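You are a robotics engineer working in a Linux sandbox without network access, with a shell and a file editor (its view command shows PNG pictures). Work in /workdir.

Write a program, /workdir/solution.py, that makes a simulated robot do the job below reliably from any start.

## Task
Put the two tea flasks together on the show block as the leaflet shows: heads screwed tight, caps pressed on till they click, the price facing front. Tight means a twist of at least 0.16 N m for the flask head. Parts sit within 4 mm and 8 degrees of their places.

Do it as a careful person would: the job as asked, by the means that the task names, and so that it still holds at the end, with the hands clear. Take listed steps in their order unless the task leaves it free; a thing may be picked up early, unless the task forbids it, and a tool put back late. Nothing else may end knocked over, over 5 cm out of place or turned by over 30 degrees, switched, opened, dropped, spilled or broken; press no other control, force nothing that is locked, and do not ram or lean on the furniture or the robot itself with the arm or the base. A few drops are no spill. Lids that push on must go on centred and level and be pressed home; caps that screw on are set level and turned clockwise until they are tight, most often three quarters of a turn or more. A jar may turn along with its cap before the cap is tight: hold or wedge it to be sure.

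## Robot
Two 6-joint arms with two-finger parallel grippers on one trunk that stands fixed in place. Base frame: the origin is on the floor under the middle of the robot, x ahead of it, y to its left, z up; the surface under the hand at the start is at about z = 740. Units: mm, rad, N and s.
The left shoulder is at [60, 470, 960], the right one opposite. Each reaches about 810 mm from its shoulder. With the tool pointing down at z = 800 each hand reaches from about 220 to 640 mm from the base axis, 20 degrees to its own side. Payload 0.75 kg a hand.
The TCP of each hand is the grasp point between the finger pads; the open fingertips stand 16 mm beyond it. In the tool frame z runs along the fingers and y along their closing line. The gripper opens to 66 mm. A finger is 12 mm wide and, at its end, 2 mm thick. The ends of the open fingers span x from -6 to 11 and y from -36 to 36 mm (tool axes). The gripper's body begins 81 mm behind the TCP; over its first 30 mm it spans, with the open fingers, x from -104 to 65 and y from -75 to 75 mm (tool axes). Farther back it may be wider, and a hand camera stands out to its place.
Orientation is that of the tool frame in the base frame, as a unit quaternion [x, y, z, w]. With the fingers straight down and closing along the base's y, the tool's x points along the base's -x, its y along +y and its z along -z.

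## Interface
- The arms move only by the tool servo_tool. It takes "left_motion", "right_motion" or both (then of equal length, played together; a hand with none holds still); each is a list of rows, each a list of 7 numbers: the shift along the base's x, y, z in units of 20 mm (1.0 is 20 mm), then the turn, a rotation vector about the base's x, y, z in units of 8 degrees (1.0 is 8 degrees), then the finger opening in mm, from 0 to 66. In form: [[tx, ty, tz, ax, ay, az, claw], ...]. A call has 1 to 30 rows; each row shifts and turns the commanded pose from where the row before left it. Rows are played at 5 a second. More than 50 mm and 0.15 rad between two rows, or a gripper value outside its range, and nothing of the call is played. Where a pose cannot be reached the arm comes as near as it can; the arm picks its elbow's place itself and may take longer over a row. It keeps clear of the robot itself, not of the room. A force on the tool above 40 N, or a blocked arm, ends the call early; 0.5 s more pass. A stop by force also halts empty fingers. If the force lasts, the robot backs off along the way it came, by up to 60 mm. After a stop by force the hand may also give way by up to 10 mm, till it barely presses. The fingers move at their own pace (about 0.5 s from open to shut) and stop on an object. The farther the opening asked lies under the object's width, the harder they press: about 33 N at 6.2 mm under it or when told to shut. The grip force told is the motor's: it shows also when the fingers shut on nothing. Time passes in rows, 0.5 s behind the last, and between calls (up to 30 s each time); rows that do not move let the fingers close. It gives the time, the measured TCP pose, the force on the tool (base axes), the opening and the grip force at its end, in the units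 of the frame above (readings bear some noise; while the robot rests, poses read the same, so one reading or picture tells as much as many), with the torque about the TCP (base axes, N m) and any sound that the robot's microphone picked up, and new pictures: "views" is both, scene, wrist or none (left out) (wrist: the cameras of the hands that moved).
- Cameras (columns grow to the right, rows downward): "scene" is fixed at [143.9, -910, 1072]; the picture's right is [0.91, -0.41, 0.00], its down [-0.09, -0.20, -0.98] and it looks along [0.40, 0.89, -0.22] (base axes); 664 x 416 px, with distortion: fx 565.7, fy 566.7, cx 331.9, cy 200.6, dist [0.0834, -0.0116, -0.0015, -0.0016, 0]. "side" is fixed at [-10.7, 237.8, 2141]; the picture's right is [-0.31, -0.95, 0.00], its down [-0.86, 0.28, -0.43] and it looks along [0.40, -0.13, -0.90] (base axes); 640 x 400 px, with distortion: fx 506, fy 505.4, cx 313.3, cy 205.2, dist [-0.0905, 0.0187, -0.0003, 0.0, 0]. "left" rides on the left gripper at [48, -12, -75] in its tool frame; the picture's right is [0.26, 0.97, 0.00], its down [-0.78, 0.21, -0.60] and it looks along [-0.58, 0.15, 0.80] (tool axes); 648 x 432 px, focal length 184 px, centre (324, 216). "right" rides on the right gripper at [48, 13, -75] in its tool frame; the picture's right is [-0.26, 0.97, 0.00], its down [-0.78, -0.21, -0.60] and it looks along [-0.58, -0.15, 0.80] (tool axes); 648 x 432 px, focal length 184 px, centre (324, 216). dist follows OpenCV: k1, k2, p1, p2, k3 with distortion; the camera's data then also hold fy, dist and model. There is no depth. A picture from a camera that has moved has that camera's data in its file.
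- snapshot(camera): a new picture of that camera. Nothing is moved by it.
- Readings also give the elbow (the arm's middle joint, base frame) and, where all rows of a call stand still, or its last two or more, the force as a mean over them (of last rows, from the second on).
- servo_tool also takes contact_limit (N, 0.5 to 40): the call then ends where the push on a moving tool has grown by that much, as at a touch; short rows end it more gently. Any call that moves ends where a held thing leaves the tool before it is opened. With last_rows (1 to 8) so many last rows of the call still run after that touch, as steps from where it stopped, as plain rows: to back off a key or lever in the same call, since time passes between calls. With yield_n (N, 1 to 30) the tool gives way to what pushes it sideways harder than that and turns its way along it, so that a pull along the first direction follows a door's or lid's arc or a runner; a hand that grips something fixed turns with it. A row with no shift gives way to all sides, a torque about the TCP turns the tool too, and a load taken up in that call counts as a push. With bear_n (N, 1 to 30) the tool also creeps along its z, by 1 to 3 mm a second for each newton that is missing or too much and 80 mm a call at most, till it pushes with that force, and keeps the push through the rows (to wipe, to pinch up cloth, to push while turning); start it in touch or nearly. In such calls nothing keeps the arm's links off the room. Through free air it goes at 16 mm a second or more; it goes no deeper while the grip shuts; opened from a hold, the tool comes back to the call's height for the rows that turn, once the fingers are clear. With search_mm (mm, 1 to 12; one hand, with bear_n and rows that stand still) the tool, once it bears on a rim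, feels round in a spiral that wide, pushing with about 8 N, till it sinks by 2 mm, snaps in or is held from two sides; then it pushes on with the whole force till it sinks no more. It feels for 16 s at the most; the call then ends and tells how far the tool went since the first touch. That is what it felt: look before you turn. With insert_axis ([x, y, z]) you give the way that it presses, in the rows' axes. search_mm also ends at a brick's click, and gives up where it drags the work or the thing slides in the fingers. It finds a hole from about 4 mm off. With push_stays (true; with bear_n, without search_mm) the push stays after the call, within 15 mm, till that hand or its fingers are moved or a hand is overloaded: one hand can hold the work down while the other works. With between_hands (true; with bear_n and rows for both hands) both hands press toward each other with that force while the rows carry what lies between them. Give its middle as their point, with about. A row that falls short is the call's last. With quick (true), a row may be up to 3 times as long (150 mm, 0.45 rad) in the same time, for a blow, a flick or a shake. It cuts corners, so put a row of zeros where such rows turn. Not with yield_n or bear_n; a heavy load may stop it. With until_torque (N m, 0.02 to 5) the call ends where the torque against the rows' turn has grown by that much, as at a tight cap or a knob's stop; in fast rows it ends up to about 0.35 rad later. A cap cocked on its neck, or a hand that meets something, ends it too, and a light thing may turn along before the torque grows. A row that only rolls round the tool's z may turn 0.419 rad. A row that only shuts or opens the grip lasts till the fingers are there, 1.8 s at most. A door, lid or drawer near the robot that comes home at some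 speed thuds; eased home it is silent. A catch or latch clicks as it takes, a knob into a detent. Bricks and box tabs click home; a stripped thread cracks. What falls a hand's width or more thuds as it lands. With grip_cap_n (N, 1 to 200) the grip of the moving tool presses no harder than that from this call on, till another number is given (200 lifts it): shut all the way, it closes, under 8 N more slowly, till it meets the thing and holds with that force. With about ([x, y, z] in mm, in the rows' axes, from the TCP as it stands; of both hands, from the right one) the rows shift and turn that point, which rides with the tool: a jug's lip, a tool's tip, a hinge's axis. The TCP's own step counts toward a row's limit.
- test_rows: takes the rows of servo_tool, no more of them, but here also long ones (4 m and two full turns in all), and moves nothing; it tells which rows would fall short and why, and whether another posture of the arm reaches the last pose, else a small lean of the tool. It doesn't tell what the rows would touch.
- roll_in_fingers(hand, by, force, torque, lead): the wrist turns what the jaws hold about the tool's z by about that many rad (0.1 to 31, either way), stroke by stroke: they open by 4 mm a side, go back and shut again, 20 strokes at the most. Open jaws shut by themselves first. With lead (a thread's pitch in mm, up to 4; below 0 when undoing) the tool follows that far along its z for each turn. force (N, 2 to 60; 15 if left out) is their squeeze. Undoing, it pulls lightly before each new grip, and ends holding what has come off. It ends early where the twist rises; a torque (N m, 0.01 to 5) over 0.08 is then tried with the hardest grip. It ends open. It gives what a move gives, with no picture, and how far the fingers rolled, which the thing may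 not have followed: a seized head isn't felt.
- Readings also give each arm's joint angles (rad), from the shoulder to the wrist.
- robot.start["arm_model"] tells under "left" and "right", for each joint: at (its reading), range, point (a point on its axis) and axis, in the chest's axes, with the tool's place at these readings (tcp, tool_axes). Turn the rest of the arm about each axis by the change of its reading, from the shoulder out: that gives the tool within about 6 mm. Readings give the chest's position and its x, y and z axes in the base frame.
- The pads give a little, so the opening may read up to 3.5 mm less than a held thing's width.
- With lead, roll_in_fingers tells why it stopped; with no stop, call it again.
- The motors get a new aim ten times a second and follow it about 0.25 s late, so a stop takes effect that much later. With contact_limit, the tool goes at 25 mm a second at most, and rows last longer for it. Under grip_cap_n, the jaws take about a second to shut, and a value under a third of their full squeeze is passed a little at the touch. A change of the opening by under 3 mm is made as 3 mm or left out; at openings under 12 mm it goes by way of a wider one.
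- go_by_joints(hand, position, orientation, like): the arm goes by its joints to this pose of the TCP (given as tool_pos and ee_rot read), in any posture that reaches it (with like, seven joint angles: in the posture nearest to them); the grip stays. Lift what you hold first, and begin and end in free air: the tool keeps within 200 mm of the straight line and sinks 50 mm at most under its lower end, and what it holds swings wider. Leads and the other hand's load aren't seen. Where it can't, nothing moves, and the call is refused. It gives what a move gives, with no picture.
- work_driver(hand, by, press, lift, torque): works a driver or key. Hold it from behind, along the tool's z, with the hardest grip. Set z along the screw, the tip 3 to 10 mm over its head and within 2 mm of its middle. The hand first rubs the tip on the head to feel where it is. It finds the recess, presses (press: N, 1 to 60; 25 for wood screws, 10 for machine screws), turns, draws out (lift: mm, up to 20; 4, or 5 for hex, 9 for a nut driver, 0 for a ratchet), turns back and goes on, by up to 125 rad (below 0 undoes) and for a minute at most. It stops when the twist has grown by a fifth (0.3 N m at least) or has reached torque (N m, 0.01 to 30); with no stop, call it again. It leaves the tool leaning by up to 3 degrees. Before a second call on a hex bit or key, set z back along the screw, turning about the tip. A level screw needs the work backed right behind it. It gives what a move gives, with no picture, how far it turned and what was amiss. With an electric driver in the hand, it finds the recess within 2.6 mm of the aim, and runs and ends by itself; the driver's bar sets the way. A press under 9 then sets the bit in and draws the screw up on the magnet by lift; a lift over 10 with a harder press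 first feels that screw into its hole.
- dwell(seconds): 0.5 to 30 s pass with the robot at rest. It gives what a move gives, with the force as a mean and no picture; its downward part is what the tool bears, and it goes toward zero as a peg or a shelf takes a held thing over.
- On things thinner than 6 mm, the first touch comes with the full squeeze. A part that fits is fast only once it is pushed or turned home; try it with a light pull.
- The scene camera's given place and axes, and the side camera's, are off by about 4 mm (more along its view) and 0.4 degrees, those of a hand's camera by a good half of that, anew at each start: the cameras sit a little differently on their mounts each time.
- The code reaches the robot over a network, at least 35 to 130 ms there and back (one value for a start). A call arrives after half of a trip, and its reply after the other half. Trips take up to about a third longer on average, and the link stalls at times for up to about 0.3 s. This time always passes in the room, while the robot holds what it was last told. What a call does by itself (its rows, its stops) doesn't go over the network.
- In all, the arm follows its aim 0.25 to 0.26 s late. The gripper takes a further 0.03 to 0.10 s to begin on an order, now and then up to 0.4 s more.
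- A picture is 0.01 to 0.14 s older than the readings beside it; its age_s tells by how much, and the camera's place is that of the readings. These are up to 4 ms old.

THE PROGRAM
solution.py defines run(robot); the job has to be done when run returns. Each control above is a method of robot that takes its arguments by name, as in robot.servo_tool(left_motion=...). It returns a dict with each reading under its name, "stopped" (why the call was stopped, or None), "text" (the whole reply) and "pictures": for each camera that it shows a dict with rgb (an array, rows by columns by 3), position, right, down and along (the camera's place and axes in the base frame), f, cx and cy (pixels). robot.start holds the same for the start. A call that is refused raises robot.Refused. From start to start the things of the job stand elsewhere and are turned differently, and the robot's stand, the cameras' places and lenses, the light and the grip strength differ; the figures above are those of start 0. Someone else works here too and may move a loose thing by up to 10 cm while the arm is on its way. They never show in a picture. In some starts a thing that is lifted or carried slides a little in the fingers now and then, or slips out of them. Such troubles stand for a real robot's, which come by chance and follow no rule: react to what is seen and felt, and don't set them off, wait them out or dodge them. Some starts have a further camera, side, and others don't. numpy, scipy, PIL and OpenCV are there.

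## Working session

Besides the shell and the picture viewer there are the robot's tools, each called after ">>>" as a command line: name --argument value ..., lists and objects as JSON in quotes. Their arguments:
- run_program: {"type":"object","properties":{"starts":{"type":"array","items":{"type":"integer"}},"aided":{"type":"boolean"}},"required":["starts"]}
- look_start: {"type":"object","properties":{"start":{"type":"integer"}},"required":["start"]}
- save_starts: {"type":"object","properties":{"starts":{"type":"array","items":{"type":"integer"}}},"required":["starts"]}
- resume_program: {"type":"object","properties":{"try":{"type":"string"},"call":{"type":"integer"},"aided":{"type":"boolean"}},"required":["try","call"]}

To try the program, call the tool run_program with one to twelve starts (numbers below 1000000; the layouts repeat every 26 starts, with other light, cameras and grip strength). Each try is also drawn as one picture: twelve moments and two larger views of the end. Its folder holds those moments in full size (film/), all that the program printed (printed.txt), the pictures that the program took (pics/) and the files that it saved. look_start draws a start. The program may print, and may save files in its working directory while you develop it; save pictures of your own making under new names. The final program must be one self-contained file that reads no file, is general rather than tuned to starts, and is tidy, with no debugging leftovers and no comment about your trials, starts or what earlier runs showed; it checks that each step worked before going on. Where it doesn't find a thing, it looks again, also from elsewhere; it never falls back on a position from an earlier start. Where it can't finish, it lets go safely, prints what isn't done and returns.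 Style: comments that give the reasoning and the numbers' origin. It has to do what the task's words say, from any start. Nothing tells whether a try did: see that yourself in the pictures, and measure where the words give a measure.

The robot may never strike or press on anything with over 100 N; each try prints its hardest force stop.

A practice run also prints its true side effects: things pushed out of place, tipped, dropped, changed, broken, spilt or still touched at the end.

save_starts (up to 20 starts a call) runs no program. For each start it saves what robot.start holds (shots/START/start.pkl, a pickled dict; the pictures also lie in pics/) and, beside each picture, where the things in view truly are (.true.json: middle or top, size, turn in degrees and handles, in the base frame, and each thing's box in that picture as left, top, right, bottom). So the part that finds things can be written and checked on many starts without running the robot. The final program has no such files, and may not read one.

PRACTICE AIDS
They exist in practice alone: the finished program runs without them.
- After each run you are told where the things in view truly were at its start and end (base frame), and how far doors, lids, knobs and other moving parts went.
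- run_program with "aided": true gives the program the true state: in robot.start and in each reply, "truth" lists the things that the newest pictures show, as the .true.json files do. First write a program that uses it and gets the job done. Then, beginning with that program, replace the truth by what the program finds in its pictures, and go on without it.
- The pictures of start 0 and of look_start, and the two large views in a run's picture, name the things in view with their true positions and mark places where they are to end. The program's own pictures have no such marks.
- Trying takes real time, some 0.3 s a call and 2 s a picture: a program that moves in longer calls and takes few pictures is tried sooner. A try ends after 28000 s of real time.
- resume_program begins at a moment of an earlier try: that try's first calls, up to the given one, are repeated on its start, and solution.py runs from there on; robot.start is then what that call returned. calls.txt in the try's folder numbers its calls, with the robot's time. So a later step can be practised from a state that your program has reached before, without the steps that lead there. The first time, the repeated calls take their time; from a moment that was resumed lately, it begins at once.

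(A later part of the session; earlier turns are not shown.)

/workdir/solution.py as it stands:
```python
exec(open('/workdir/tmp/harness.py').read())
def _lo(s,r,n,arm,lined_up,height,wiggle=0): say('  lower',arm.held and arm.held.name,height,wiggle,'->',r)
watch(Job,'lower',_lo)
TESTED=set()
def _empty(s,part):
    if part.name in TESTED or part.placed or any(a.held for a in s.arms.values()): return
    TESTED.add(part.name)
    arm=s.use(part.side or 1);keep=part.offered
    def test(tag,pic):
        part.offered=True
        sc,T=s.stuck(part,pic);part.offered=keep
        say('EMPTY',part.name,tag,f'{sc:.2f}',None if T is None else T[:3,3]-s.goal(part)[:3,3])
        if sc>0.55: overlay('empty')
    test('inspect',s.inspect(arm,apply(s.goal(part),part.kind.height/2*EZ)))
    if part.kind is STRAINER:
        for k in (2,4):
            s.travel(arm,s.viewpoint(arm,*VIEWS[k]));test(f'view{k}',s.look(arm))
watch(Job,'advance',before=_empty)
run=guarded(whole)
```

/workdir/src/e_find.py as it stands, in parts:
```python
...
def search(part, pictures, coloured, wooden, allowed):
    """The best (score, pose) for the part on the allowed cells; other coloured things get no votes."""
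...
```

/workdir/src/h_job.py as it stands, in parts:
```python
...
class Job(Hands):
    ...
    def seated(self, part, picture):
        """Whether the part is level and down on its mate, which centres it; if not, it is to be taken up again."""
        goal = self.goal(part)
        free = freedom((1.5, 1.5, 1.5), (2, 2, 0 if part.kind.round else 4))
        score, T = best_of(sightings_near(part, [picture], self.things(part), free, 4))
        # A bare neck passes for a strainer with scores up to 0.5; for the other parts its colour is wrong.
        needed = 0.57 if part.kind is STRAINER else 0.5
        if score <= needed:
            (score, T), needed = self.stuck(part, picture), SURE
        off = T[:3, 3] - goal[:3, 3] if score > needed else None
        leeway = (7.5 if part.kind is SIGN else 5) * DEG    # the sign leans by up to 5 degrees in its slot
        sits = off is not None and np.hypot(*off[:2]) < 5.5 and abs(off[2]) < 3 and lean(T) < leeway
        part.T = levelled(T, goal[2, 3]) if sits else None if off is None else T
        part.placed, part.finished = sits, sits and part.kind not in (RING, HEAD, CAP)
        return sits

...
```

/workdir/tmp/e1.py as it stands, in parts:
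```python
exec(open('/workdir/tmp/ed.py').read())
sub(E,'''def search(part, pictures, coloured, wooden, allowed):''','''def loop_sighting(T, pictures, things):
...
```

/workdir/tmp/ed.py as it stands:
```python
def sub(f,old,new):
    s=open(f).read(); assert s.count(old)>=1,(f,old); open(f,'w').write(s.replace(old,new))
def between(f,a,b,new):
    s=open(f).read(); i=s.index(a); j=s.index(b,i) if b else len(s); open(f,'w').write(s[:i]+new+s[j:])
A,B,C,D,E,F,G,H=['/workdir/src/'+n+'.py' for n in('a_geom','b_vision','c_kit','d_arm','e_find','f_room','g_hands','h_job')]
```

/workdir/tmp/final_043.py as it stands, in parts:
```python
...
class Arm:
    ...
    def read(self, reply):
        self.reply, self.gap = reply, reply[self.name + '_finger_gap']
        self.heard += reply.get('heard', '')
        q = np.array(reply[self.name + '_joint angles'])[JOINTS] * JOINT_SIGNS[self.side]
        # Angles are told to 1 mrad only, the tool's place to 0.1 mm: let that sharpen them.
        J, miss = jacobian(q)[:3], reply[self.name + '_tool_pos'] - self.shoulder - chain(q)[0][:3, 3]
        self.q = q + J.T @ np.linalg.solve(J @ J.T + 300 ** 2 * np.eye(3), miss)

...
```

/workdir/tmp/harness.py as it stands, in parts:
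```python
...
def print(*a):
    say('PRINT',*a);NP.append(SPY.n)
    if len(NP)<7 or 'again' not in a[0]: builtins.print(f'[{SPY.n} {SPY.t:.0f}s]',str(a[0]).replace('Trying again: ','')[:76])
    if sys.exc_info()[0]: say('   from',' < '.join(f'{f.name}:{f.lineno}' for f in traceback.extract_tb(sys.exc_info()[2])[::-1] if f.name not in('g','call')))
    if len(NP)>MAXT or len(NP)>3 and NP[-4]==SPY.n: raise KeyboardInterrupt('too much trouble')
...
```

>>> run_program --starts '[312,313,314,315,316,317,318,319,320,321,322,323]' --aided true

```text
start 312: the program ran to its end; ended at 1388 s after 844 calls; force stops 0; side effects: none; picture: runs/047_start312/film.png
truly, at the start (base frame, mm): flask boot middle [404.0, 378.0, 761.0], turned -73.0 degrees; tea flask middle [648.0, 217.0, 813.0], turned 51.0 degrees; tea strainer middle [561.0, 357.0, 773.0], turned 26.0 degrees; carry ring middle [484.0, 175.0, 759.0], turned 0.0 degrees; flask boot middle [323.0, -112.0, 753.0], turned 39.0 degrees; tea flask middle [634.0, -217.0, 813.0], turned 39.0 degrees; tea strainer middle [709.0, -303.0, 773.0], turned -123.0 degrees; carry ring middle [484.0, -175.0, 759.0], turned 0.0 degrees; price sign middle [428.0, 0.0, 772.0], turned -90.0 degrees; flask head middle [649.0, 393.0, 766.0], turned -23.0 degrees; spout cap middle [473.0, 370.0, 757.0], turned -90.0 degrees; flask head middle [659.0, -396.0, 766.0], turned 137.0 degrees; spout cap middle [473.0, -370.0, 757.0], turned -90.0 degrees; blue kit board middle [553.0, 0.0, 750.0], turned -90.0 degrees; show block middle [575.0, 0.0, 760.0], turned -90.0 degrees
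truly, at the end (base frame, mm): flask boot middle [592.0, 61.0, 773.0], turned 81.0 degrees; tea flask middle [592.0, 61.0, 829.0], turned 29.0 degrees; tea strainer middle [592.0, 60.0, 877.0], turned 22.0 degrees; carry ring middle [592.0, 71.0, 879.0], turned 88.0 degrees; flask boot middle [592.0, -60.0, 773.0], turned -49.0 degrees; tea flask middle [593.0, -60.0, 829.0], turned 44.0 degrees; tea strainer middle [592.0, -60.0, 877.0], turned -110.0 degrees; carry ring middle [592.0, -71.0, 879.0], turned -91.0 degrees; price sign middle [533.0, 0.0, 784.0], turned -90.0 degrees; flask head middle [592.0, 61.0, 902.0], turned 117.0 degrees; spout cap middle [592.0, 61.0, 918.0], turned -108.0 degrees; flask head middle [593.0, -60.0, 902.0], turned -20.0 degrees; spout cap middle [593.0, -60.0, 918.0], turned -62.0 degrees; grey tub middle [418.0, -675.0, 760.0], turned -90.0 degrees; security tag middle [248.0, -690.0, 750.0], turned -110.0 degrees; blue kit board middle [553.0, 0.0, 750.0], turned -90.0 degrees
[715 1198s] the left cap does not go in.
[844 1388s] Done: both flasks and the price sign stand on the show block.

start 313: the program ran to its end; ended at 1331 s after 745 calls; force stops 0; side effects: none; picture: runs/047_start313/film.png
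truly, at the start (base frame, mm): flask boot middle [403.0, 238.0, 761.0], turned 90.0 degrees; tea flask middle [663.0, 138.0, 813.0], turned 148.0 degrees; tea strainer middle [700.0, 233.0, 773.0], turned 120.0 degrees; carry ring middle [484.0, 125.0, 759.0], turned 0.0 degrees; flask boot middle [379.0, -249.0, 760.0], turned -120.0 degrees; tea flask middle [628.0, -233.0, 813.0], turned -37.0 degrees; tea strainer middle [531.0, -413.0, 773.0], turned -101.0 degrees; carry ring middle [484.0, -225.0, 759.0], turned 0.0 degrees; price sign middle [428.0, -50.0, 772.0], turned -90.0 degrees; flask head middle [643.0, 330.0, 766.0], turned -90.0 degrees; spout cap middle [473.0, 320.0, 757.0], turned -90.0 degrees; flask head middle [643.0, -430.0, 766.0], turned -90.0 degrees; spout cap middle [473.0, -420.0, 757.0], turned -90.0 degrees; blue kit board middle [553.0, -50.0, 750.0], turned -90.0 degrees; show block middle [576.0, -50.0, 760.0], turned -90.0 degrees
truly, at the end (base frame, mm): flask boot middle [590.0, 11.0, 773.0], turned 2.0 degrees; tea flask middle [589.0, 11.0, 829.0], turned -160.0 degrees; tea strainer middle [589.0, 11.0, 877.0], turned 99.0 degrees; carry ring middle [589.0, 22.0, 879.0], turned 92.0 degrees; flask boot middle [590.0, -110.0, 773.0], turned 174.0 degrees; tea flask middle [590.0, -111.0, 829.0], turned -28.0 degrees; tea strainer middle [591.0, -111.0, 877.0], turned -54.0 degrees; carry ring middle [591.0, -122.0, 879.0], turned -90.0 degrees; price sign middle [531.0, -50.0, 784.0], turned -90.0 degrees; flask head middle [589.0, 11.0, 902.0], turned 14.0 degrees; spout cap middle [589.0, 11.0, 918.0], turned -110.0 degrees; flask head middle [590.0, -111.0, 902.0], turned 124.0 degrees; spout cap middle [590.0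, -111.0, 918.0], turned -60.0 degrees; grey tub middle [418.0, -725.0, 760.0], turned -90.0 degrees; security tag middle [248.0, -740.0, 750.0], turned -110.0 degrees; blue kit board middle [553.0, -50.0, 750.0], turned -90.0 degrees
[745 1331s] Done: both flasks and the price sign stand on the show block.

start 314: the program ran to its end; ended at 1277 s after 743 calls; force stops 0; side effects: none; picture: runs/047_start314/film.png
truly, at the start (base frame, mm): flask boot middle [368.0, 189.0, 758.0], turned 103.0 degrees; tea flask middle [651.0, 192.0, 813.0], turned 77.0 degrees; tea strainer middle [548.0, 352.0, 773.0], turned -124.0 degrees; carry ring middle [484.0, 175.0, 759.0], turned 0.0 degrees; flask boot middle [473.0, -275.0, 761.0], turned -90.0 degrees; tea flask middle [654.0, -210.0, 813.0], turned 64.0 degrees; tea strainer middle [557.0, -410.0, 773.0], turned -98.0 degrees; carry ring middle [484.0, -175.0, 759.0], turned 0.0 degrees; price sign middle [428.0, 0.0, 772.0], turned -90.0 degrees; flask head middle [643.0, 380.0, 766.0], turned -90.0 degrees; spout cap middle [473.0, 370.0, 757.0], turned -90.0 degrees; flask head middle [655.0, -395.0, 766.0], turned 178.0 degrees; spout cap middle [463.0, -380.0, 757.0], turned -123.0 degrees; blue kit board middle [553.0, 0.0, 750.0], turned -90.0 degrees; show block middle [576.0, 0.0, 760.0], turned -90.0 degrees
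truly, at the end (base frame, mm): flask boot middle [591.0, 59.0, 773.0], turned -47.0 degrees; tea flask middle [590.0, 58.0, 829.0], turned 67.0 degrees; tea strainer middle [591.0, 59.0, 877.0], turned -84.0 degrees; carry ring middle [591.0, 69.0, 879.0], turned 87.0 degrees; flask boot middle [590.0, -61.0, 773.0], turned 172.0 degrees; tea flask middle [589.0, -61.0, 829.0], turned 87.0 degrees; tea strainer middle [590.0, -60.0, 877.0], turned -35.0 degrees; carry ring middle [589.0, -71.0, 879.0], turned -93.0 degrees; price sign middle [531.0, 0.0, 784.0], turned -90.0 degrees; flask head middle [590.0, 58.0, 902.0], turned 51.0 degrees; spout cap middle [590.0, 58.0, 918.0], turned -120.0 degrees; flask head middle [589.0, -61.0, 902.0], turned 59.0 degrees; spout cap middle [589.0, -61.0, 918.0], turned -92.0 degrees; grey tub middle [418.0, -675.0, 760.0], turned -90.0 degrees; security tag middle [248.0, -690.0, 750.0], turned -110.0 degrees; blue kit board middle [553.0, 0.0, 750.0], turned -90.0 degrees
[743 1277s] Done: both flasks and the price sign stand on the show block.

start 315: the program ran to its end; ended at 1288 s after 724 calls; force stops 0; side effects: none; picture: runs/047_start315/film.png
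truly, at the start (base frame, mm): flask boot middle [311.0, 135.0, 753.0], turned -42.0 degrees; tea flask middle [643.0, 150.0, 813.0], turned -90.0 degrees; tea strainer middle [563.0, 189.0, 773.0], turned -156.0 degrees; carry ring middle [484.0, 125.0, 759.0], turned 0.0 degrees; flask boot middle [373.0, -234.0, 759.0], turned -124.0 degrees; tea flask middle [643.0, -250.0, 813.0], turned -90.0 degrees; tea strainer middle [558.0, -337.0, 773.0], turned 130.0 degrees; carry ring middle [484.0, -225.0, 759.0], turned 0.0 degrees; price sign middle [428.0, -50.0, 772.0], turned -90.0 degrees; flask head middle [643.0, 330.0, 766.0], turned -90.0 degrees; spout cap middle [473.0, 320.0, 757.0], turned -90.0 degrees; flask head middle [630.0, -413.0, 766.0], turned -169.0 degrees; spout cap middle [464.0, -438.0, 757.0], turned 38.0 degrees; blue kit board middle [553.0, -50.0, 750.0], turned -90.0 degrees; show block middle [576.0, -50.0, 760.0], turned -90.0 degrees
truly, at the end (base frame, mm): flask boot middle [590.0, 10.0, 773.0], turned -100.0 degrees; tea flask middle [590.0, 9.0, 829.0], turned -37.0 degrees; tea strainer middle [591.0, 9.0, 877.0], turned 120.0 degrees; carry ring middle [590.0, 20.0, 879.0], turned 90.0 degrees; flask boot middle [591.0, -109.0, 773.0], turned 143.0 degrees; tea flask middle [591.0, -109.0, 829.0], turned -81.0 degrees; tea strainer middle [591.0, -109.0, 877.0], turned 139.0 degrees; carry ring middle [591.0, -120.0, 879.0], turned -89.0 degrees; price sign middle [531.0, -51.0, 784.0], turned -90.0 degrees; flask head middle [590.0, 9.0, 902.0], turned 9.0 degrees; spout cap middle [590.0, 9.0, 918.0], turned -113.0 degrees; flask head middle [591.0, -109.0, 902.0], turned 35.0 degrees; spout cap middle [591.0,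 -109.0, 918.0], turned 77.0 degrees; grey tub middle [418.0, -725.0, 760.0], turned -90.0 degrees; blue kit board middle [553.0, -50.0, 750.0], turned -90.0 degrees; show block middle [576.0, -50.0, 760.0], turned -90.0 degrees
[724 1288s] Done: both flasks and the price sign stand on the show block.

start 316: the program ran to its end; ended at 1521 s after 824 calls; force stops 0; side effects: none; picture: runs/047_start316/film.png
truly, at the start (base frame, mm): flask boot middle [378.0, 77.0, 760.0], turned 5.0 degrees; tea flask middle [624.0, 158.0, 813.0], turned -81.0 degrees; tea strainer middle [528.0, 321.0, 773.0], turned 61.0 degrees; carry ring middle [484.0, 125.0, 759.0], turned 0.0 degrees; flask boot middle [310.0, -205.0, 753.0], turned 177.0 degrees; tea flask middle [643.0, -250.0, 813.0], turned -90.0 degrees; tea strainer middle [678.0, -367.0, 773.0], turned -13.0 degrees; carry ring middle [484.0, -225.0, 759.0], turned 0.0 degrees; price sign middle [428.0, -50.0, 772.0], turned -90.0 degrees; flask head middle [643.0, 330.0, 766.0], turned -90.0 degrees; spout cap middle [463.0, 302.0, 757.0], turned -80.0 degrees; flask head middle [643.0, -430.0, 766.0], turned -90.0 degrees; spout cap middle [473.0, -420.0, 757.0], turned -90.0 degrees; blue kit board middle [553.0, -50.0, 750.0], turned -90.0 degrees; show block middle [576.0, -50.0, 760.0], turned -90.0 degrees
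truly, at the end (base frame, mm): flask boot middle [592.0, 10.0, 773.0], turned 11.0 degrees; tea flask middle [591.0, 10.0, 829.0], turned -88.0 degrees; tea strainer middle [591.0, 9.0, 877.0], turned 56.0 degrees; carry ring middle [591.0, 21.0, 879.0], turned 91.0 degrees; flask boot middle [592.0, -111.0, 773.0], turned 107.0 degrees; tea flask middle [592.0, -111.0, 829.0], turned -70.0 degrees; tea strainer middle [592.0, -111.0, 877.0], turned 16.0 degrees; carry ring middle [592.0, -122.0, 879.0], turned -90.0 degrees; price sign middle [534.0, -50.0, 784.0], turned -90.0 degrees; flask head middle [591.0, 10.0, 902.0], turned 145.0 degrees; spout cap middle [591.0, 10.0, 918.0], turned -100.0 degrees; flask head middle [592.0, -111.0, 902.0], turned 129.0 degrees; spout cap middle [592.0, -111.0, 918.0], turned -60.0 degrees; grey tub middle [418.0, -725.0, 760.0], turned -90.0 degrees; security tag middle [248.0, -740.0, 750.0], turned -110.0 degrees; blue kit board middle [553.0, -50.0, 750.0], turned -90.0 degrees
[824 1521s] Done: both flasks and the price sign stand on the show block.

start 317: the program ran to its end; ended at 1263 s after 718 calls; force stops 0; side effects: none; picture: runs/047_start317/film.png
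truly, at the start (base frame, mm): flask boot middle [375.0, 119.0, 759.0], turned -120.0 degrees; tea flask middle [643.0, 150.0, 813.0], turned -90.0 degrees; tea strainer middle [539.0, 290.0, 773.0], turned -4.0 degrees; carry ring middle [484.0, 125.0, 759.0], turned 0.0 degrees; flask boot middle [391.0, -246.0, 761.0], turned 51.0 degrees; tea flask middle [643.0, -250.0, 813.0], turned -90.0 degrees; tea strainer middle [565.0, -472.0, 773.0], turned 119.0 degrees; carry ring middle [484.0, -225.0, 759.0], turned 0.0 degrees; price sign middle [428.0, -50.0, 772.0], turned -90.0 degrees; flask head middle [643.0, 330.0, 766.0], turned -90.0 degrees; spout cap middle [473.0, 320.0, 757.0], turned -90.0 degrees; flask head middle [662.0, -438.0, 766.0], turned -177.0 degrees; spout cap middle [478.0, -431.0, 757.0], turned -146.0 degrees; blue kit board middle [553.0, -50.0, 750.0], turned -90.0 degrees; show block middle [575.0, -50.0, 760.0], turned -90.0 degrees
truly, at the end (base frame, mm): flask boot middle [591.0, 10.0, 773.0], turned -164.0 degrees; tea flask middle [590.0, 10.0, 829.0], turned -96.0 degrees; tea strainer middle [590.0, 10.0, 877.0], turned -23.0 degrees; carry ring middle [590.0, 21.0, 879.0], turned 92.0 degrees; flask boot middle [592.0, -111.0, 773.0], turned -69.0 degrees; tea flask middle [592.0, -112.0, 829.0], turned -72.0 degrees; tea strainer middle [593.0, -113.0, 877.0], turned 136.0 degrees; carry ring middle [593.0, -123.0, 879.0], turned -88.0 degrees; price sign middle [533.0, -50.0, 784.0], turned -90.0 degrees; flask head middle [590.0, 10.0, 902.0], turned 144.0 degrees; spout cap middle [590.0, 10.0, 918.0], turned -110.0 degrees; flask head middle [592.0, -112.0, 902.0], turned 50.0 degrees; spout cap middle [592.0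, -112.0, 918.0], turned -126.0 degrees; grey tub middle [418.0, -725.0, 760.0], turned -90.0 degrees; security tag middle [248.0, -740.0, 750.0], turned -110.0 degrees; blue kit board middle [553.0, -50.0, 750.0], turned -90.0 degrees
[718 1263s] Done: both flasks and the price sign stand on the show block.

start 318: the program ran to its end; ended at 1224 s after 715 calls; force stops 0; side effects: none; picture: runs/047_start318/film.png
truly, at the start (base frame, mm): flask boot middle [388.0, 407.0, 761.0], turned 137.0 degrees; tea flask middle [643.0, 250.0, 813.0], turned -90.0 degrees; tea strainer middle [570.0, 424.0, 773.0], turned -156.0 degrees; carry ring middle [484.0, 225.0, 759.0], turned 0.0 degrees; flask boot middle [384.0, -97.0, 761.0], turned -60.0 degrees; tea flask middle [663.0, -135.0, 813.0], turned -120.0 degrees; tea strainer middle [605.0, -232.0, 773.0], turned -29.0 degrees; carry ring middle [484.0, -125.0, 759.0], turned 0.0 degrees; price sign middle [428.0, 50.0, 772.0], turned -90.0 degrees; flask head middle [643.0, 430.0, 766.0], turned -90.0 degrees; spout cap middle [473.0, 420.0, 757.0], turned -90.0 degrees; flask head middle [643.0, -330.0, 766.0], turned -90.0 degrees; spout cap middle [473.0, -320.0, 757.0], turned -90.0 degrees; blue kit board middle [553.0, 50.0, 750.0], turned -90.0 degrees; show block middle [575.0, 50.0, 760.0], turned -90.0 degrees
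truly, at the end (base frame, mm): flask boot middle [591.0, 112.0, 773.0], turned -29.0 degrees; tea flask middle [591.0, 112.0, 829.0], turned -101.0 degrees; tea strainer middle [590.0, 112.0, 877.0], turned 173.0 degrees; carry ring middle [590.0, 123.0, 879.0], turned 90.0 degrees; flask boot middle [592.0, -9.0, 773.0], turned 178.0 degrees; tea flask middle [593.0, -9.0, 829.0], turned -109.0 degrees; tea strainer middle [593.0, -9.0, 877.0], turned 19.0 degrees; carry ring middle [593.0, -20.0, 879.0], turned -89.0 degrees; price sign middle [532.0, 52.0, 784.0], turned -90.0 degrees; flask head middle [591.0, 112.0, 902.0], turned 69.0 degrees; spout cap middle [591.0, 112.0, 918.0], turned -110.0 degrees; flask head middle [593.0, -9.0, 902.0], turned 63.0 degrees; spout cap middle [593.0, -9.0, 918.0], turned -68.0 degrees; grey tub middle [418.0, -625.0, 760.0], turned -90.0 degrees; security tag middle [248.0, -640.0, 750.0], turned -110.0 degrees; blue kit board middle [553.0, 50.0, 750.0], turned -90.0 degrees
[715 1224s] Done: both flasks and the price sign stand on the show block.

start 319: the program ran to its end; ended at 1398 s after 795 calls; force stops 0; side effects: none; picture: runs/047_start319/film.png
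truly, at the start (base frame, mm): flask boot middle [389.0, 284.0, 761.0], turned -166.0 degrees; tea flask middle [646.0, 134.0, 813.0], turned -78.0 degrees; tea strainer middle [575.0, 295.0, 773.0], turned -61.0 degrees; carry ring middle [484.0, 125.0, 759.0], turned 0.0 degrees; flask boot middle [385.0, -270.0, 761.0], turned -169.0 degrees; tea flask middle [643.0, -250.0, 813.0], turned -90.0 degrees; tea strainer middle [558.0, -338.0, 773.0], turned -148.0 degrees; carry ring middle [484.0, -225.0, 759.0], turned 0.0 degrees; price sign middle [428.0, -50.0, 772.0], turned -90.0 degrees; flask head middle [659.0, 322.0, 766.0], turned 45.0 degrees; spout cap middle [473.0, 320.0, 757.0], turned -90.0 degrees; flask head middle [663.0, -400.0, 766.0], turned 92.0 degrees; spout cap middle [473.0, -420.0, 757.0], turned -90.0 degrees; blue kit board middle [553.0, -50.0, 750.0], turned -90.0 degrees; show block middle [576.0, -50.0, 760.0], turned -90.0 degrees
truly, at the end (base frame, mm): flask boot middle [590.0, 9.0, 773.0], turned 59.0 degrees; tea flask middle [589.0, 8.0, 829.0], turned -25.0 degrees; tea strainer middle [589.0, 8.0, 877.0], turned -174.0 degrees; carry ring middle [589.0, 19.0, 879.0], turned 90.0 degrees; flask boot middle [591.0, -112.0, 773.0], turned 95.0 degrees; tea flask middle [590.0, -111.0, 829.0], turned -64.0 degrees; tea strainer middle [590.0, -111.0, 877.0], turned -131.0 degrees; carry ring middle [590.0, -123.0, 879.0], turned -89.0 degrees; price sign middle [529.0, -50.0, 784.0], turned -90.0 degrees; flask head middle [589.0, 8.0, 902.0], turned 156.0 degrees; spout cap middle [589.0, 8.0, 918.0], turned -112.0 degrees; flask head middle [590.0, -111.0, 902.0], turned -41.0 degrees; spout cap middle [590.0,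 -111.0, 918.0], turned -61.0 degrees; grey tub middle [418.0, -725.0, 760.0], turned -90.0 degrees; blue kit board middle [553.0, -50.0, 750.0], turned -90.0 degrees; show block middle [575.0, -51.0, 760.0], turned -90.0 degrees
[795 1398s] Done: both flasks and the price sign stand on the show block.

start 320: the program ran to its end; ended at 1460 s after 807 calls; force stops 0; side effects: none; picture: runs/047_start320/film.png
truly, at the start (base frame, mm): flask boot middle [379.0, 222.0, 760.0], turned -158.0 degrees; tea flask middle [644.0, 169.0, 813.0], turned -76.0 degrees; tea strainer middle [770.0, 291.0, 758.0], turned 99.0 degrees; carry ring middle [484.0, 125.0, 759.0], turned 0.0 degrees; flask boot middle [337.0, -138.0, 753.0], turned -124.0 degrees; tea flask middle [627.0, -263.0, 813.0], turned 175.0 degrees; tea strainer middle [699.0, -363.0, 773.0], turned 115.0 degrees; carry ring middle [484.0, -225.0, 759.0], turned 0.0 degrees; price sign middle [428.0, -50.0, 772.0], turned -90.0 degrees; flask head middle [635.0, 346.0, 766.0], turned 92.0 degrees; spout cap middle [492.0, 324.0, 757.0], turned 38.0 degrees; flask head middle [643.0, -430.0, 766.0], turned -90.0 degrees; spout cap middle [466.0, -411.0, 757.0], turned -18.0 degrees; blue kit board middle [553.0, -50.0, 750.0], turned -90.0 degrees; show block middle [576.0, -50.0, 760.0], turned -90.0 degrees
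truly, at the end (base frame, mm): flask boot middle [592.0, 9.0, 773.0], turned -144.0 degrees; tea flask middle [592.0, 9.0, 829.0], turned -37.0 degrees; tea strainer middle [592.0, 9.0, 877.0], turned 126.0 degrees; carry ring middle [592.0, 20.0, 879.0], turned 89.0 degrees; flask boot middle [591.0, -111.0, 773.0], turned 129.0 degrees; tea flask middle [591.0, -111.0, 829.0], turned -176.0 degrees; tea strainer middle [592.0, -111.0, 877.0], turned 134.0 degrees; carry ring middle [591.0, -122.0, 879.0], turned -91.0 degrees; price sign middle [531.0, -51.0, 784.0], turned -90.0 degrees; flask head middle [592.0, 9.0, 902.0], turned -177.0 degrees; spout cap middle [592.0, 9.0, 918.0], turned 17.0 degrees; flask head middle [591.0, -111.0, 902.0], turned 129.0 degrees; spout cap middle [591.0, -111.0, 918.0], turned 2.0 degrees; grey tub middle [418.0, -725.0, 760.0], turned -90.0 degrees; security tag middle [248.0, -740.0, 750.0], turned -110.0 degrees; blue kit board middle [553.0, -50.0, 750.0], turned -90.0 degrees
[807 1460s] Done: both flasks and the price sign stand on the show block.

start 321: the program ran to its end; ended at 1388 s after 774 calls; force stops 0; side effects: none; picture: runs/047_start321/film.png
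truly, at the start (base frame, mm): flask boot middle [430.0, 35.0, 761.0], turned 122.0 degrees; tea flask middle [643.0, 150.0, 813.0], turned -90.0 degrees; tea strainer middle [720.0, 272.0, 773.0], turned -32.0 degrees; carry ring middle [484.0, 125.0, 759.0], turned 0.0 degrees; flask boot middle [373.0, -147.0, 759.0], turned 93.0 degrees; tea flask middle [631.0, -243.0, 813.0], turned 101.0 degrees; tea strainer middle [702.0, -328.0, 773.0], turned 65.0 degrees; carry ring middle [484.0, -225.0, 759.0], turned 0.0 degrees; price sign middle [428.0, -50.0, 772.0], turned -90.0 degrees; flask head middle [625.0, 349.0, 766.0], turned -56.0 degrees; spout cap middle [476.0, 336.0, 757.0], turned 106.0 degrees; flask head middle [655.0, -404.0, 766.0], turned 93.0 degrees; spout cap middle [473.0, -420.0, 757.0], turned -90.0 degrees; blue kit board middle [553.0, -50.0, 750.0], turned -90.0 degrees; show block middle [576.0, -50.0, 760.0], turned -90.0 degrees
truly, at the end (base frame, mm): flask boot middle [592.0, 9.0, 773.0], turned 108.0 degrees; tea flask middle [592.0, 8.0, 829.0], turned -95.0 degrees; tea strainer middle [591.0, 9.0, 877.0], turned -34.0 degrees; carry ring middle [592.0, 20.0, 879.0], turned 87.0 degrees; flask boot middle [592.0, -111.0, 773.0], turned -148.0 degrees; tea flask middle [592.0, -111.0, 829.0], turned 114.0 degrees; tea strainer middle [592.0, -110.0, 877.0], turned 98.0 degrees; carry ring middle [592.0, -121.0, 879.0], turned -90.0 degrees; price sign middle [532.0, -49.0, 784.0], turned -90.0 degrees; flask head middle [592.0, 8.0, 902.0], turned -166.0 degrees; spout cap middle [592.0, 8.0, 918.0], turned 86.0 degrees; flask head middle [592.0, -111.0, 902.0], turned -48.0 degrees; spout cap middle [592.0, -111.0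, 918.0], turned -62.0 degrees; grey tub middle [418.0, -725.0, 760.0], turned -90.0 degrees; security tag middle [248.0, -740.0, 750.0], turned -110.0 degrees; blue kit board middle [553.0, -50.0, 750.0], turned -90.0 degrees
[774 1388s] Done: both flasks and the price sign stand on the show block.

start 322: the program ran to its end; ended at 1508 s after 786 calls; force stops 0; side effects: none; picture: runs/047_start322/film.png
truly, at the start (base frame, mm): flask boot middle [376.0, 113.0, 760.0], turned 159.0 degrees; tea flask middle [643.0, 150.0, 813.0], turned -90.0 degrees; tea strainer middle [583.0, 234.0, 773.0], turned 24.0 degrees; carry ring middle [484.0, 125.0, 759.0], turned 0.0 degrees; flask boot middle [501.0, -338.0, 761.0], turned -52.0 degrees; tea flask middle [631.0, -255.0, 813.0], turned -145.0 degrees; tea strainer middle [775.0, -310.0, 758.0], turned -90.0 degrees; carry ring middle [484.0, -225.0, 759.0], turned 0.0 degrees; price sign middle [428.0, -50.0, 772.0], turned -90.0 degrees; flask head middle [643.0, 330.0, 766.0], turned -90.0 degrees; spout cap middle [476.0, 337.0, 757.0], turned 71.0 degrees; flask head middle [643.0, -430.0, 766.0], turned -90.0 degrees; spout cap middle [473.0, -420.0, 757.0], turned -90.0 degrees; blue kit board middle [553.0, -50.0, 750.0], turned -90.0 degrees; show block middle [576.0, -50.0, 760.0], turned -90.0 degrees
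truly, at the end (base frame, mm): flask boot middle [592.0, 9.0, 773.0], turned 107.0 degrees; tea flask middle [592.0, 9.0, 829.0], turned -44.0 degrees; tea strainer middle [592.0, 9.0, 877.0], turned 81.0 degrees; carry ring middle [592.0, 20.0, 879.0], turned 89.0 degrees; flask boot middle [591.0, -111.0, 773.0], turned -114.0 degrees; tea flask middle [590.0, -112.0, 829.0], turned -133.0 degrees; tea strainer middle [590.0, -113.0, 877.0], turned 15.0 degrees; carry ring middle [591.0, -123.0, 879.0], turned -89.0 degrees; price sign middle [531.0, -51.0, 784.0], turned -90.0 degrees; flask head middle [592.0, 9.0, 902.0], turned 137.0 degrees; spout cap middle [592.0, 9.0, 918.0], turned 51.0 degrees; flask head middle [590.0, -112.0, 902.0], turned 139.0 degrees; spout cap middle [590.0, -112.0, 918.0], turned -61.0 degrees; grey tub middle [418.0, -725.0, 760.0], turned -90.0 degrees; blue kit board middle [553.0, -50.0, 750.0], turned -90.0 degrees; show block middle [576.0, -50.0, 760.0], turned -90.0 degrees
[786 1508s] Done: both flasks and the price sign stand on the show block.

start 323: the program ran to its end; ended at 1302 s after 733 calls; force stops 0; side effects: none; picture: runs/047_start323/film.png
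truly, at the start (base frame, mm): flask boot middle [386.0, 377.0, 761.0], turned 77.0 degrees; tea flask middle [643.0, 250.0, 813.0], turned -90.0 degrees; tea strainer middle [541.0, 443.0, 773.0], turned -17.0 degrees; carry ring middle [484.0, 225.0, 759.0], turned 0.0 degrees; flask boot middle [473.0, -225.0, 761.0], turned -90.0 degrees; tea flask middle [643.0, -150.0, 813.0], turned -90.0 degrees; tea strainer middle [543.0, -226.0, 773.0], turned -146.0 degrees; carry ring middle [484.0, -125.0, 759.0], turned 0.0 degrees; price sign middle [428.0, 50.0, 772.0], turned -90.0 degrees; flask head middle [643.0, 430.0, 766.0], turned -90.0 degrees; spout cap middle [473.0, 420.0, 757.0], turned -90.0 degrees; flask head middle [643.0, -330.0, 766.0], turned -90.0 degrees; spout cap middle [473.0, -320.0, 757.0], turned -90.0 degrees; blue kit board middle [553.0, 50.0, 750.0], turned -90.0 degrees; show block middle [575.0, 50.0, 760.0], turned -90.0 degrees
truly, at the end (base frame, mm): flask boot middle [590.0, 110.0, 773.0], turned -94.0 degrees; tea flask middle [590.0, 110.0, 829.0], turned -99.0 degrees; tea strainer middle [590.0, 110.0, 877.0], turned -59.0 degrees; carry ring middle [590.0, 121.0, 879.0], turned 92.0 degrees; flask boot middle [592.0, -10.0, 773.0], turned 130.0 degrees; tea flask middle [593.0, -10.0, 829.0], turned -138.0 degrees; tea strainer middle [594.0, -10.0, 877.0], turned -45.0 degrees; carry ring middle [594.0, -21.0, 879.0], turned -90.0 degrees; price sign middle [531.0, 50.0, 784.0], turned -90.0 degrees; flask head middle [590.0, 110.0, 902.0], turned 72.0 degrees; spout cap middle [590.0, 110.0, 918.0], turned -110.0 degrees; flask head middle [593.0, -10.0, 902.0], turned -168.0 degrees; spout cap middle [593.0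, -10.0, 918.0], turned -90.0 degrees; grey tub middle [418.0, -625.0, 760.0], turned -90.0 degrees; security tag middle [248.0, -640.0, 750.0], turned -110.0 degrees; blue kit board middle [553.0, 50.0, 750.0], turned -90.0 degrees
[733 1302s] Done: both flasks and the price sign stand on the show block.
```

```bash
cd /workdir; python3 - <<'E'
import glob,re,collections,numpy as np
S=collections.defaultdict(list)
for f in sorted(glob.glob('runs/047_*/dev.txt')):
    for l in open(f):
        m=re.search(r'EMPTY (?:left |right )?(.*?) (inspect|view\d) (\S+) (.*)',l)
        if m: S[m.group(1),m.group(2)].append((float(m.group(3)),f.split('/')[1][-3:],m.group(4)))
for k,v in S.items():
    v.sort(reverse=True);print(k,len(v),'median',np.median([x[0] for x in v]),v[:4])
E
grep -h "lower.*strainer 2.5" runs/047_*/dev.txt | awk '{printf "%s/%.1f ",$7,$NF}'; echo; grep -h "seated.*False" runs/047_*/dev.txt | cut -c1-200; awk '/== left cap  \[.left/{f=1} f{print} /seated left cap/{exit}' runs/047_start312/dev.txt | grep -v "rest left\|settle" | cut -c1-150 | head -70
```

```text
('boot', 'inspect') 24 median 0.0 [(0.0, '323', 'None'), (0.0, '323', 'None'), (0.0, '322', 'None'), (0.0, '322', 'None')]
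('flask', 'inspect') 24 median 0.08 [(0.1, '317', '[-3.6 -0.2  2.7]'), (0.09, '323', '[-1.6 -0.5  4.7]'), (0.09, '320', '[-4.9 -3.4 10.2]'), (0.09, '316', '[-3.2 -2.  10.4]')]
('carry ring', 'inspect') 24 median 0.0 [(0.19, '313', '[ 1.   2.4 15.4]'), (0.12, '315', '[-0.6  0.9 16.9]'), (0.08, '320', '[ 1.6  1.6 15.2]'), (0.08, '319', '[ 0.6  2.6 15.1]')]
('strainer', 'inspect') 24 median 0.4 [(0.56, '313', '[-3.4 -2.1 14.5]'), (0.53, '321', '[-1.  -1.6  9.3]'), (0.48, '320', '[-1.9 -1.1  8.7]'), (0.48, '315', '[-2.2 -0.6 25.4]')]
('strainer', 'view2') 24 median 0.43 [(0.5, '319', '[ 1.4  0.7 34.9]'), (0.5, '315', '[-0.6  0.2 18.3]'), (0.5, '313', '[-0.4 -0.6  7.2]'), (0.49, '317', '[-1.5  0.2 20.1]')]
('strainer', 'view4') 24 median 0.13 [(0.28, '316', '[ 0.1 -0.2 28.9]'), (0.23, '321', '[-0.6 -0.4 27.4]'), (0.22, '319', '[-1.   0.4 33. ]'), (0.21, '322', '[-0.3 -0.4  5. ]')]
('head', 'inspect') 24 median 0.0 [(0.1, '315', '[-0.1  1.   4.5]'), (0.09, '313', '[ 1.7  0.8 11.7]'), (0.08, '314', '[ 1.1 -0.5  4.7]'), (0.07, '320', '[4.3 1.4 6.9]')]
('cap', 'inspect') 24 median 0.0 [(0.02, '320', '[-0.2 -2.2 11.2]'), (0.02, '319', '[ 0.6 -0.1 13.6]'), (0.01, '322', '[0.8 2.  9.2]'), (0.01, '313', '[ 0.6 -0.  12.9]')]
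('price sign', 'inspect') 12 median 0.0 [(0.0, '323', 'None'), (0.0, '322', 'None'), (0.0, '321', 'None'), (0.0, '320', 'None')]
0/6.4 0/3.0 0/3.8 0/5.7 0/4.5 0/2.3 0/3.8 0/3.3 0/3.9 0/2.3 0/4.0 0/4.5 0/2.6 0/2.7 0/7.5 0/5.6 0/4.3 0/4.8 0/3.8 0/4.1 0/4.5 0/2.5 0/1.3 0/2.5 
[660 1109s] == left cap  ['left'] pics 179
[663 1117s]  held  0.69/1 gap 32.6 pad [ 1.3  0.3 11.5] e-t [-3.2  0.6 -0.4] tilt 1/1 z941
[665 1119s]  held  0.68/1 gap 32.6 pad [ 2.5  0.5 11.3] e-t [-3.5  0.8 -0.5] tilt 1/0 z922
[670 1128s]  held  0.69/1 gap 32.6 pad [ 2.3  0.6 11.3] e-t [-4.1  1.  -0.7] tilt 0/1 z925
[672 1130s]  held  0.67/1 gap 32.6 pad [ 3.3  0.9 10.9] e-t [-4.3  1.1  0.1] tilt 8/7 z916
[672 1130s]   lower left cap 2.3000000000000007 0 -> 9.355731270020215
[675 1135s]  held  0.67/1 gap 32.6 pad [ 3.7  0.6 10.8] e-t [-4.6  1.9  0.6] tilt 10/10 z909
[675 1135s]   lower left cap 2.3000000000000007 1.5 -> 2.9627144487656096
[677 1136s]  held  0.67/1 gap 32.6 pad [ 3.8  0.6 10.8] e-t [-5.   1.5  0.9] tilt 10/10 z909
[677 1136s]   lower left cap -1.5 0 -> 3.268274333768886
[680 1141s]  held  0.67/1 gap 32.6 pad [ 3.9  0.6 10.7] e-t [-5.   1.6  0.4] tilt 10/10 z909
[680 1141s]   lower left cap -1.5 1.5 -> 2.7480600829045443
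[684 1150s]  block 0.84 [0.3 0.8 0. ] -0.21700179613222265 [(array([  0.5,   0. , 760. ]), -90.0)]
[684 1150s]  inspect right [-171.9 -172.6  165.8] 0.80
[687 1155s]   look 0.37 [0. 0. 0.]
[687 1155s]  held  0.72/1 gap 32.6 pad [ 2.   0.2 10.8] e-t [-4.2  1.5 -6.4] tilt 0/1 z943
[689 1157s]  held  0.72/1 gap 32.6 pad [ 1.5  0.2 10.8] e-t [-2.2  1.4 -0.4] tilt 0/0 z928
[691 1160s]  held  0.65/10 gap 32.6 pad [ 1.8  0.1 12.4] e-t [-2.2  2.5 -1.5] tilt 5/0 z912
[691 1160s]   lower left cap 2.3000000000000007 0 -> 0.7179608417608279
[693 1161s]  held  0.69/1 gap 32.6 pad [ 2.1  0.2 12.3] e-t [-2.1  2.5 -1.4] tilt 5/0 z910
[693 1161s]   lower left cap -1.5 0 -> -1.1417045721647128
[697 1169s]  block 0.84 [0.5 1.  0. ] -0.20888491370546972 [(array([  0.5,   0. , 760. ]), -90.0)]
[697 1169s]  inspect right [-172.1 -172.   168. ] 0.81
[700 1174s]  held  0.69/1 gap 32.6 pad [-0.1 -0.  12.4] e-t [-0.2  1.5 -5.7] tilt 1/6 z946
[702 1176s]  held  0.68/1 gap 32.6 pad [-0.1  0.5 12.4] e-t [-0.2  0.3 -0.7] tilt 1/5 z923
[705 1181s]  held  0.68/1 gap 32.6 pad [-0.6  0.2 12.4] e-t [ 0.2 -0.1 -1.3] tilt 0/6 z925
[707 1183s]  held  0.64/10 gap 32.6 pad [ 1.8  0.2 10.9] e-t [-1.   2.   0.2] tilt 6/5 z911
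[707 1183s]   lower left cap 2.3000000000000007 0 -> 3.440109900146126
[709 1185s]  held  0.69/1 gap 32.6 pad [ 2.6  0.3 10.8] e-t [-1.7  2.  -0.1] tilt 6/6 z909
[709 1185s]   lower left cap -1.5 0 -> 1.1913054160080492
[713 1193s]  block 0.83 [0.5 1.3 0. ] -0.18800574457034064 [(array([  0.5,   0. , 760. ]), -90.0)]
[713 1193s]  inspect right [-172.1 -173.5  169.1] 0.80
[715 1198s] PRINT Trying again: the left cap does not go in.
[715 1198s]    from insert:165 < advance:384 < work:437
[716 1199s] == left cap  ['left'] pics 198
[718 1201s]  held  0.72/1 gap 32.6 pad [ 1.5  0.1 10.9] e-t [-1.1  1.8 -0.2] tilt 0/0 z944
[720 1203s]  held  0.68/1 gap 32.6 pad [ 1.3  0.1 11. ] e-t [-0.7  1.5 -0.7] tilt 0/0 z926
[722 1204s]  held  0.69/1 gap 32.6 pad [ 1.1  0.1 11. ] e-t [ 0.3  1.  -0.7] tilt 0/0 z927
[724 1207s]  held  0.64/10 gap 32.6 pad [ 1.6 -0.  12.4] e-t [-0.6  1.4 -1.3] tilt 6/0 z911
[724 1207s]   lower left cap 2.3000000000000007 0 -> -0.103144068392794
[726 1208s]  held  0.68/1 gap 32.6 pad [ 1.7  0.2 12.3] e-t [-1.1  1.3 -1.7] tilt 5/0 z910
[726 1208s]   lower left cap -1.5 0 -> -1.4544108119744124
[730 1216s]  block 0.84 [0.6 1.4 0. ] -0.1239119779103704 [(array([  0.5,   0. , 760. ]), -90.0)]
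[730 1216s]  inspect right [-172.4 -170.5  169.1] 0.81
[733 1221s]   look 0.25 [0. 0. 0.]
[733 1221s]  held  0.70/1 gap 32.6 pad [ 0.4  0.2 12.4] e-t [-0.9  1.  -8.4] tilt 0/6 z945
[735 1225s]  block 0.84 [0.6 1.6 0. ] -0.1353276687327019 [(array([  0.5,   0. , 760. ]), -90.0)]
[735 1225s]  inspect right [-173.  -172.1  168.9] 0.81
[739 1231s]  held  0.67/1 gap 32.6 pad [-1.1 -0.  12.4] e-t [ 2.  -0.1 -2.1] tilt 1/5 z925
[742 1234s]  held  0.69/1 gap 32.6 pad [-1.4 -0.1 12.4] e-t [ 2.2  0.2 -1.5] tilt 0/6 z925
[744 1236s]  held  0.65/10 gap 32.6 pad [ 2.9  0.2 12.3] e-t [-1.7  1.9 -1.7] tilt 1/6 z913
[744 1236s]   lower left cap 2.3000000000000007 0 -> 3.4657315027330924
[746 1238s]  held  0.65/10 gap 32.6 pad [ 1.5  0.1 12.4] e-t [-0.4  1.  -1.7] tilt 1/6 z909
[746 1238s]   lower left cap -1.5 0 -> -0.5389066940950897
[749 1241s]  seated left cap True 0.73/1 (array([-2. ,  0.3, -0.9]), np.float64(0.7)) bo(1,-0 z760 y81 t0) fl(1,-0 z764 y29 t0) st(1,1 z852 y22 t0) ri
```

```bash
cd /workdir; python3 - <<'E'
exec(open('/workdir/tmp/ed.py').read())
sub(H,"""        if score <= needed:
            (score, T), needed""","""        if score <= needed:                     # more guesses mean more chance fits, so the bar is higher
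            (score, T), needed""")
E
cp -r src src_bak_048; cat src/[a-z]_*.py > solution.py; cp solution.py tmp/final_048.py; python3 -c "import solution; print('ok')"; python3 -m pyflakes solution.py 2>&1 | head; grep -n "open(\|pickle\|'truth'\|/workdir" solution.py; diff tmp/final_043.py solution.py
```

```text
ok
python3.13: No module named pyflakes
1687,1688c1687,1688
<         # The fingers on a strainer's rim meet the neck; once half way in, it slides the rest by itself.
<         stages = [(depth - 8, max(depth - 8, 0) + 3), (2.5, 20) if part.kind is STRAINER else (-1.5, 3)][:1 + (depth > 8)]
---
>         # The fingers on a strainer's rim meet the neck some 5 mm early; if it stops higher, it has caught inside.
>         stages = [(depth - 8, max(depth - 8, 0) + 3), (2.5, 10) if part.kind is STRAINER else (-1.5, 3)][:1 + (depth > 8)]
1700a1701,1702
>             if part.kind is STRAINER and height < 20:       # level and half way in, it slides the rest by itself
>                 return True
1737a1740,1746
>     def stuck(self, part, picture):
>         """The best (score, pose) for the part caught somewhere on its way down to its place."""
>         free = freedom((1.5, 1.5, 2.5), (4, 4, 0 if part.kind.round else 4))
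>         return best_of(judge(part.at(shifted(self.goal(part), height * EZ)), [picture], self.things(part), free,
>                              outlines_first=outlines_first)
>                        for height in np.arange(5, STACK[part.kind][2], 5) for outlines_first in (True, False))
> 
1744c1753,1756
<         off = T[:3, 3] - goal[:3, 3] if score > (0.57 if part.kind is STRAINER else 0.5) else None
---
>         needed = 0.57 if part.kind is STRAINER else 0.5
>         if score <= needed:                     # more guesses mean more chance fits, so the bar is higher
>             (score, T), needed = self.stuck(part, picture), SURE
>         off = T[:3, 3] - goal[:3, 3] if score > needed else None
```

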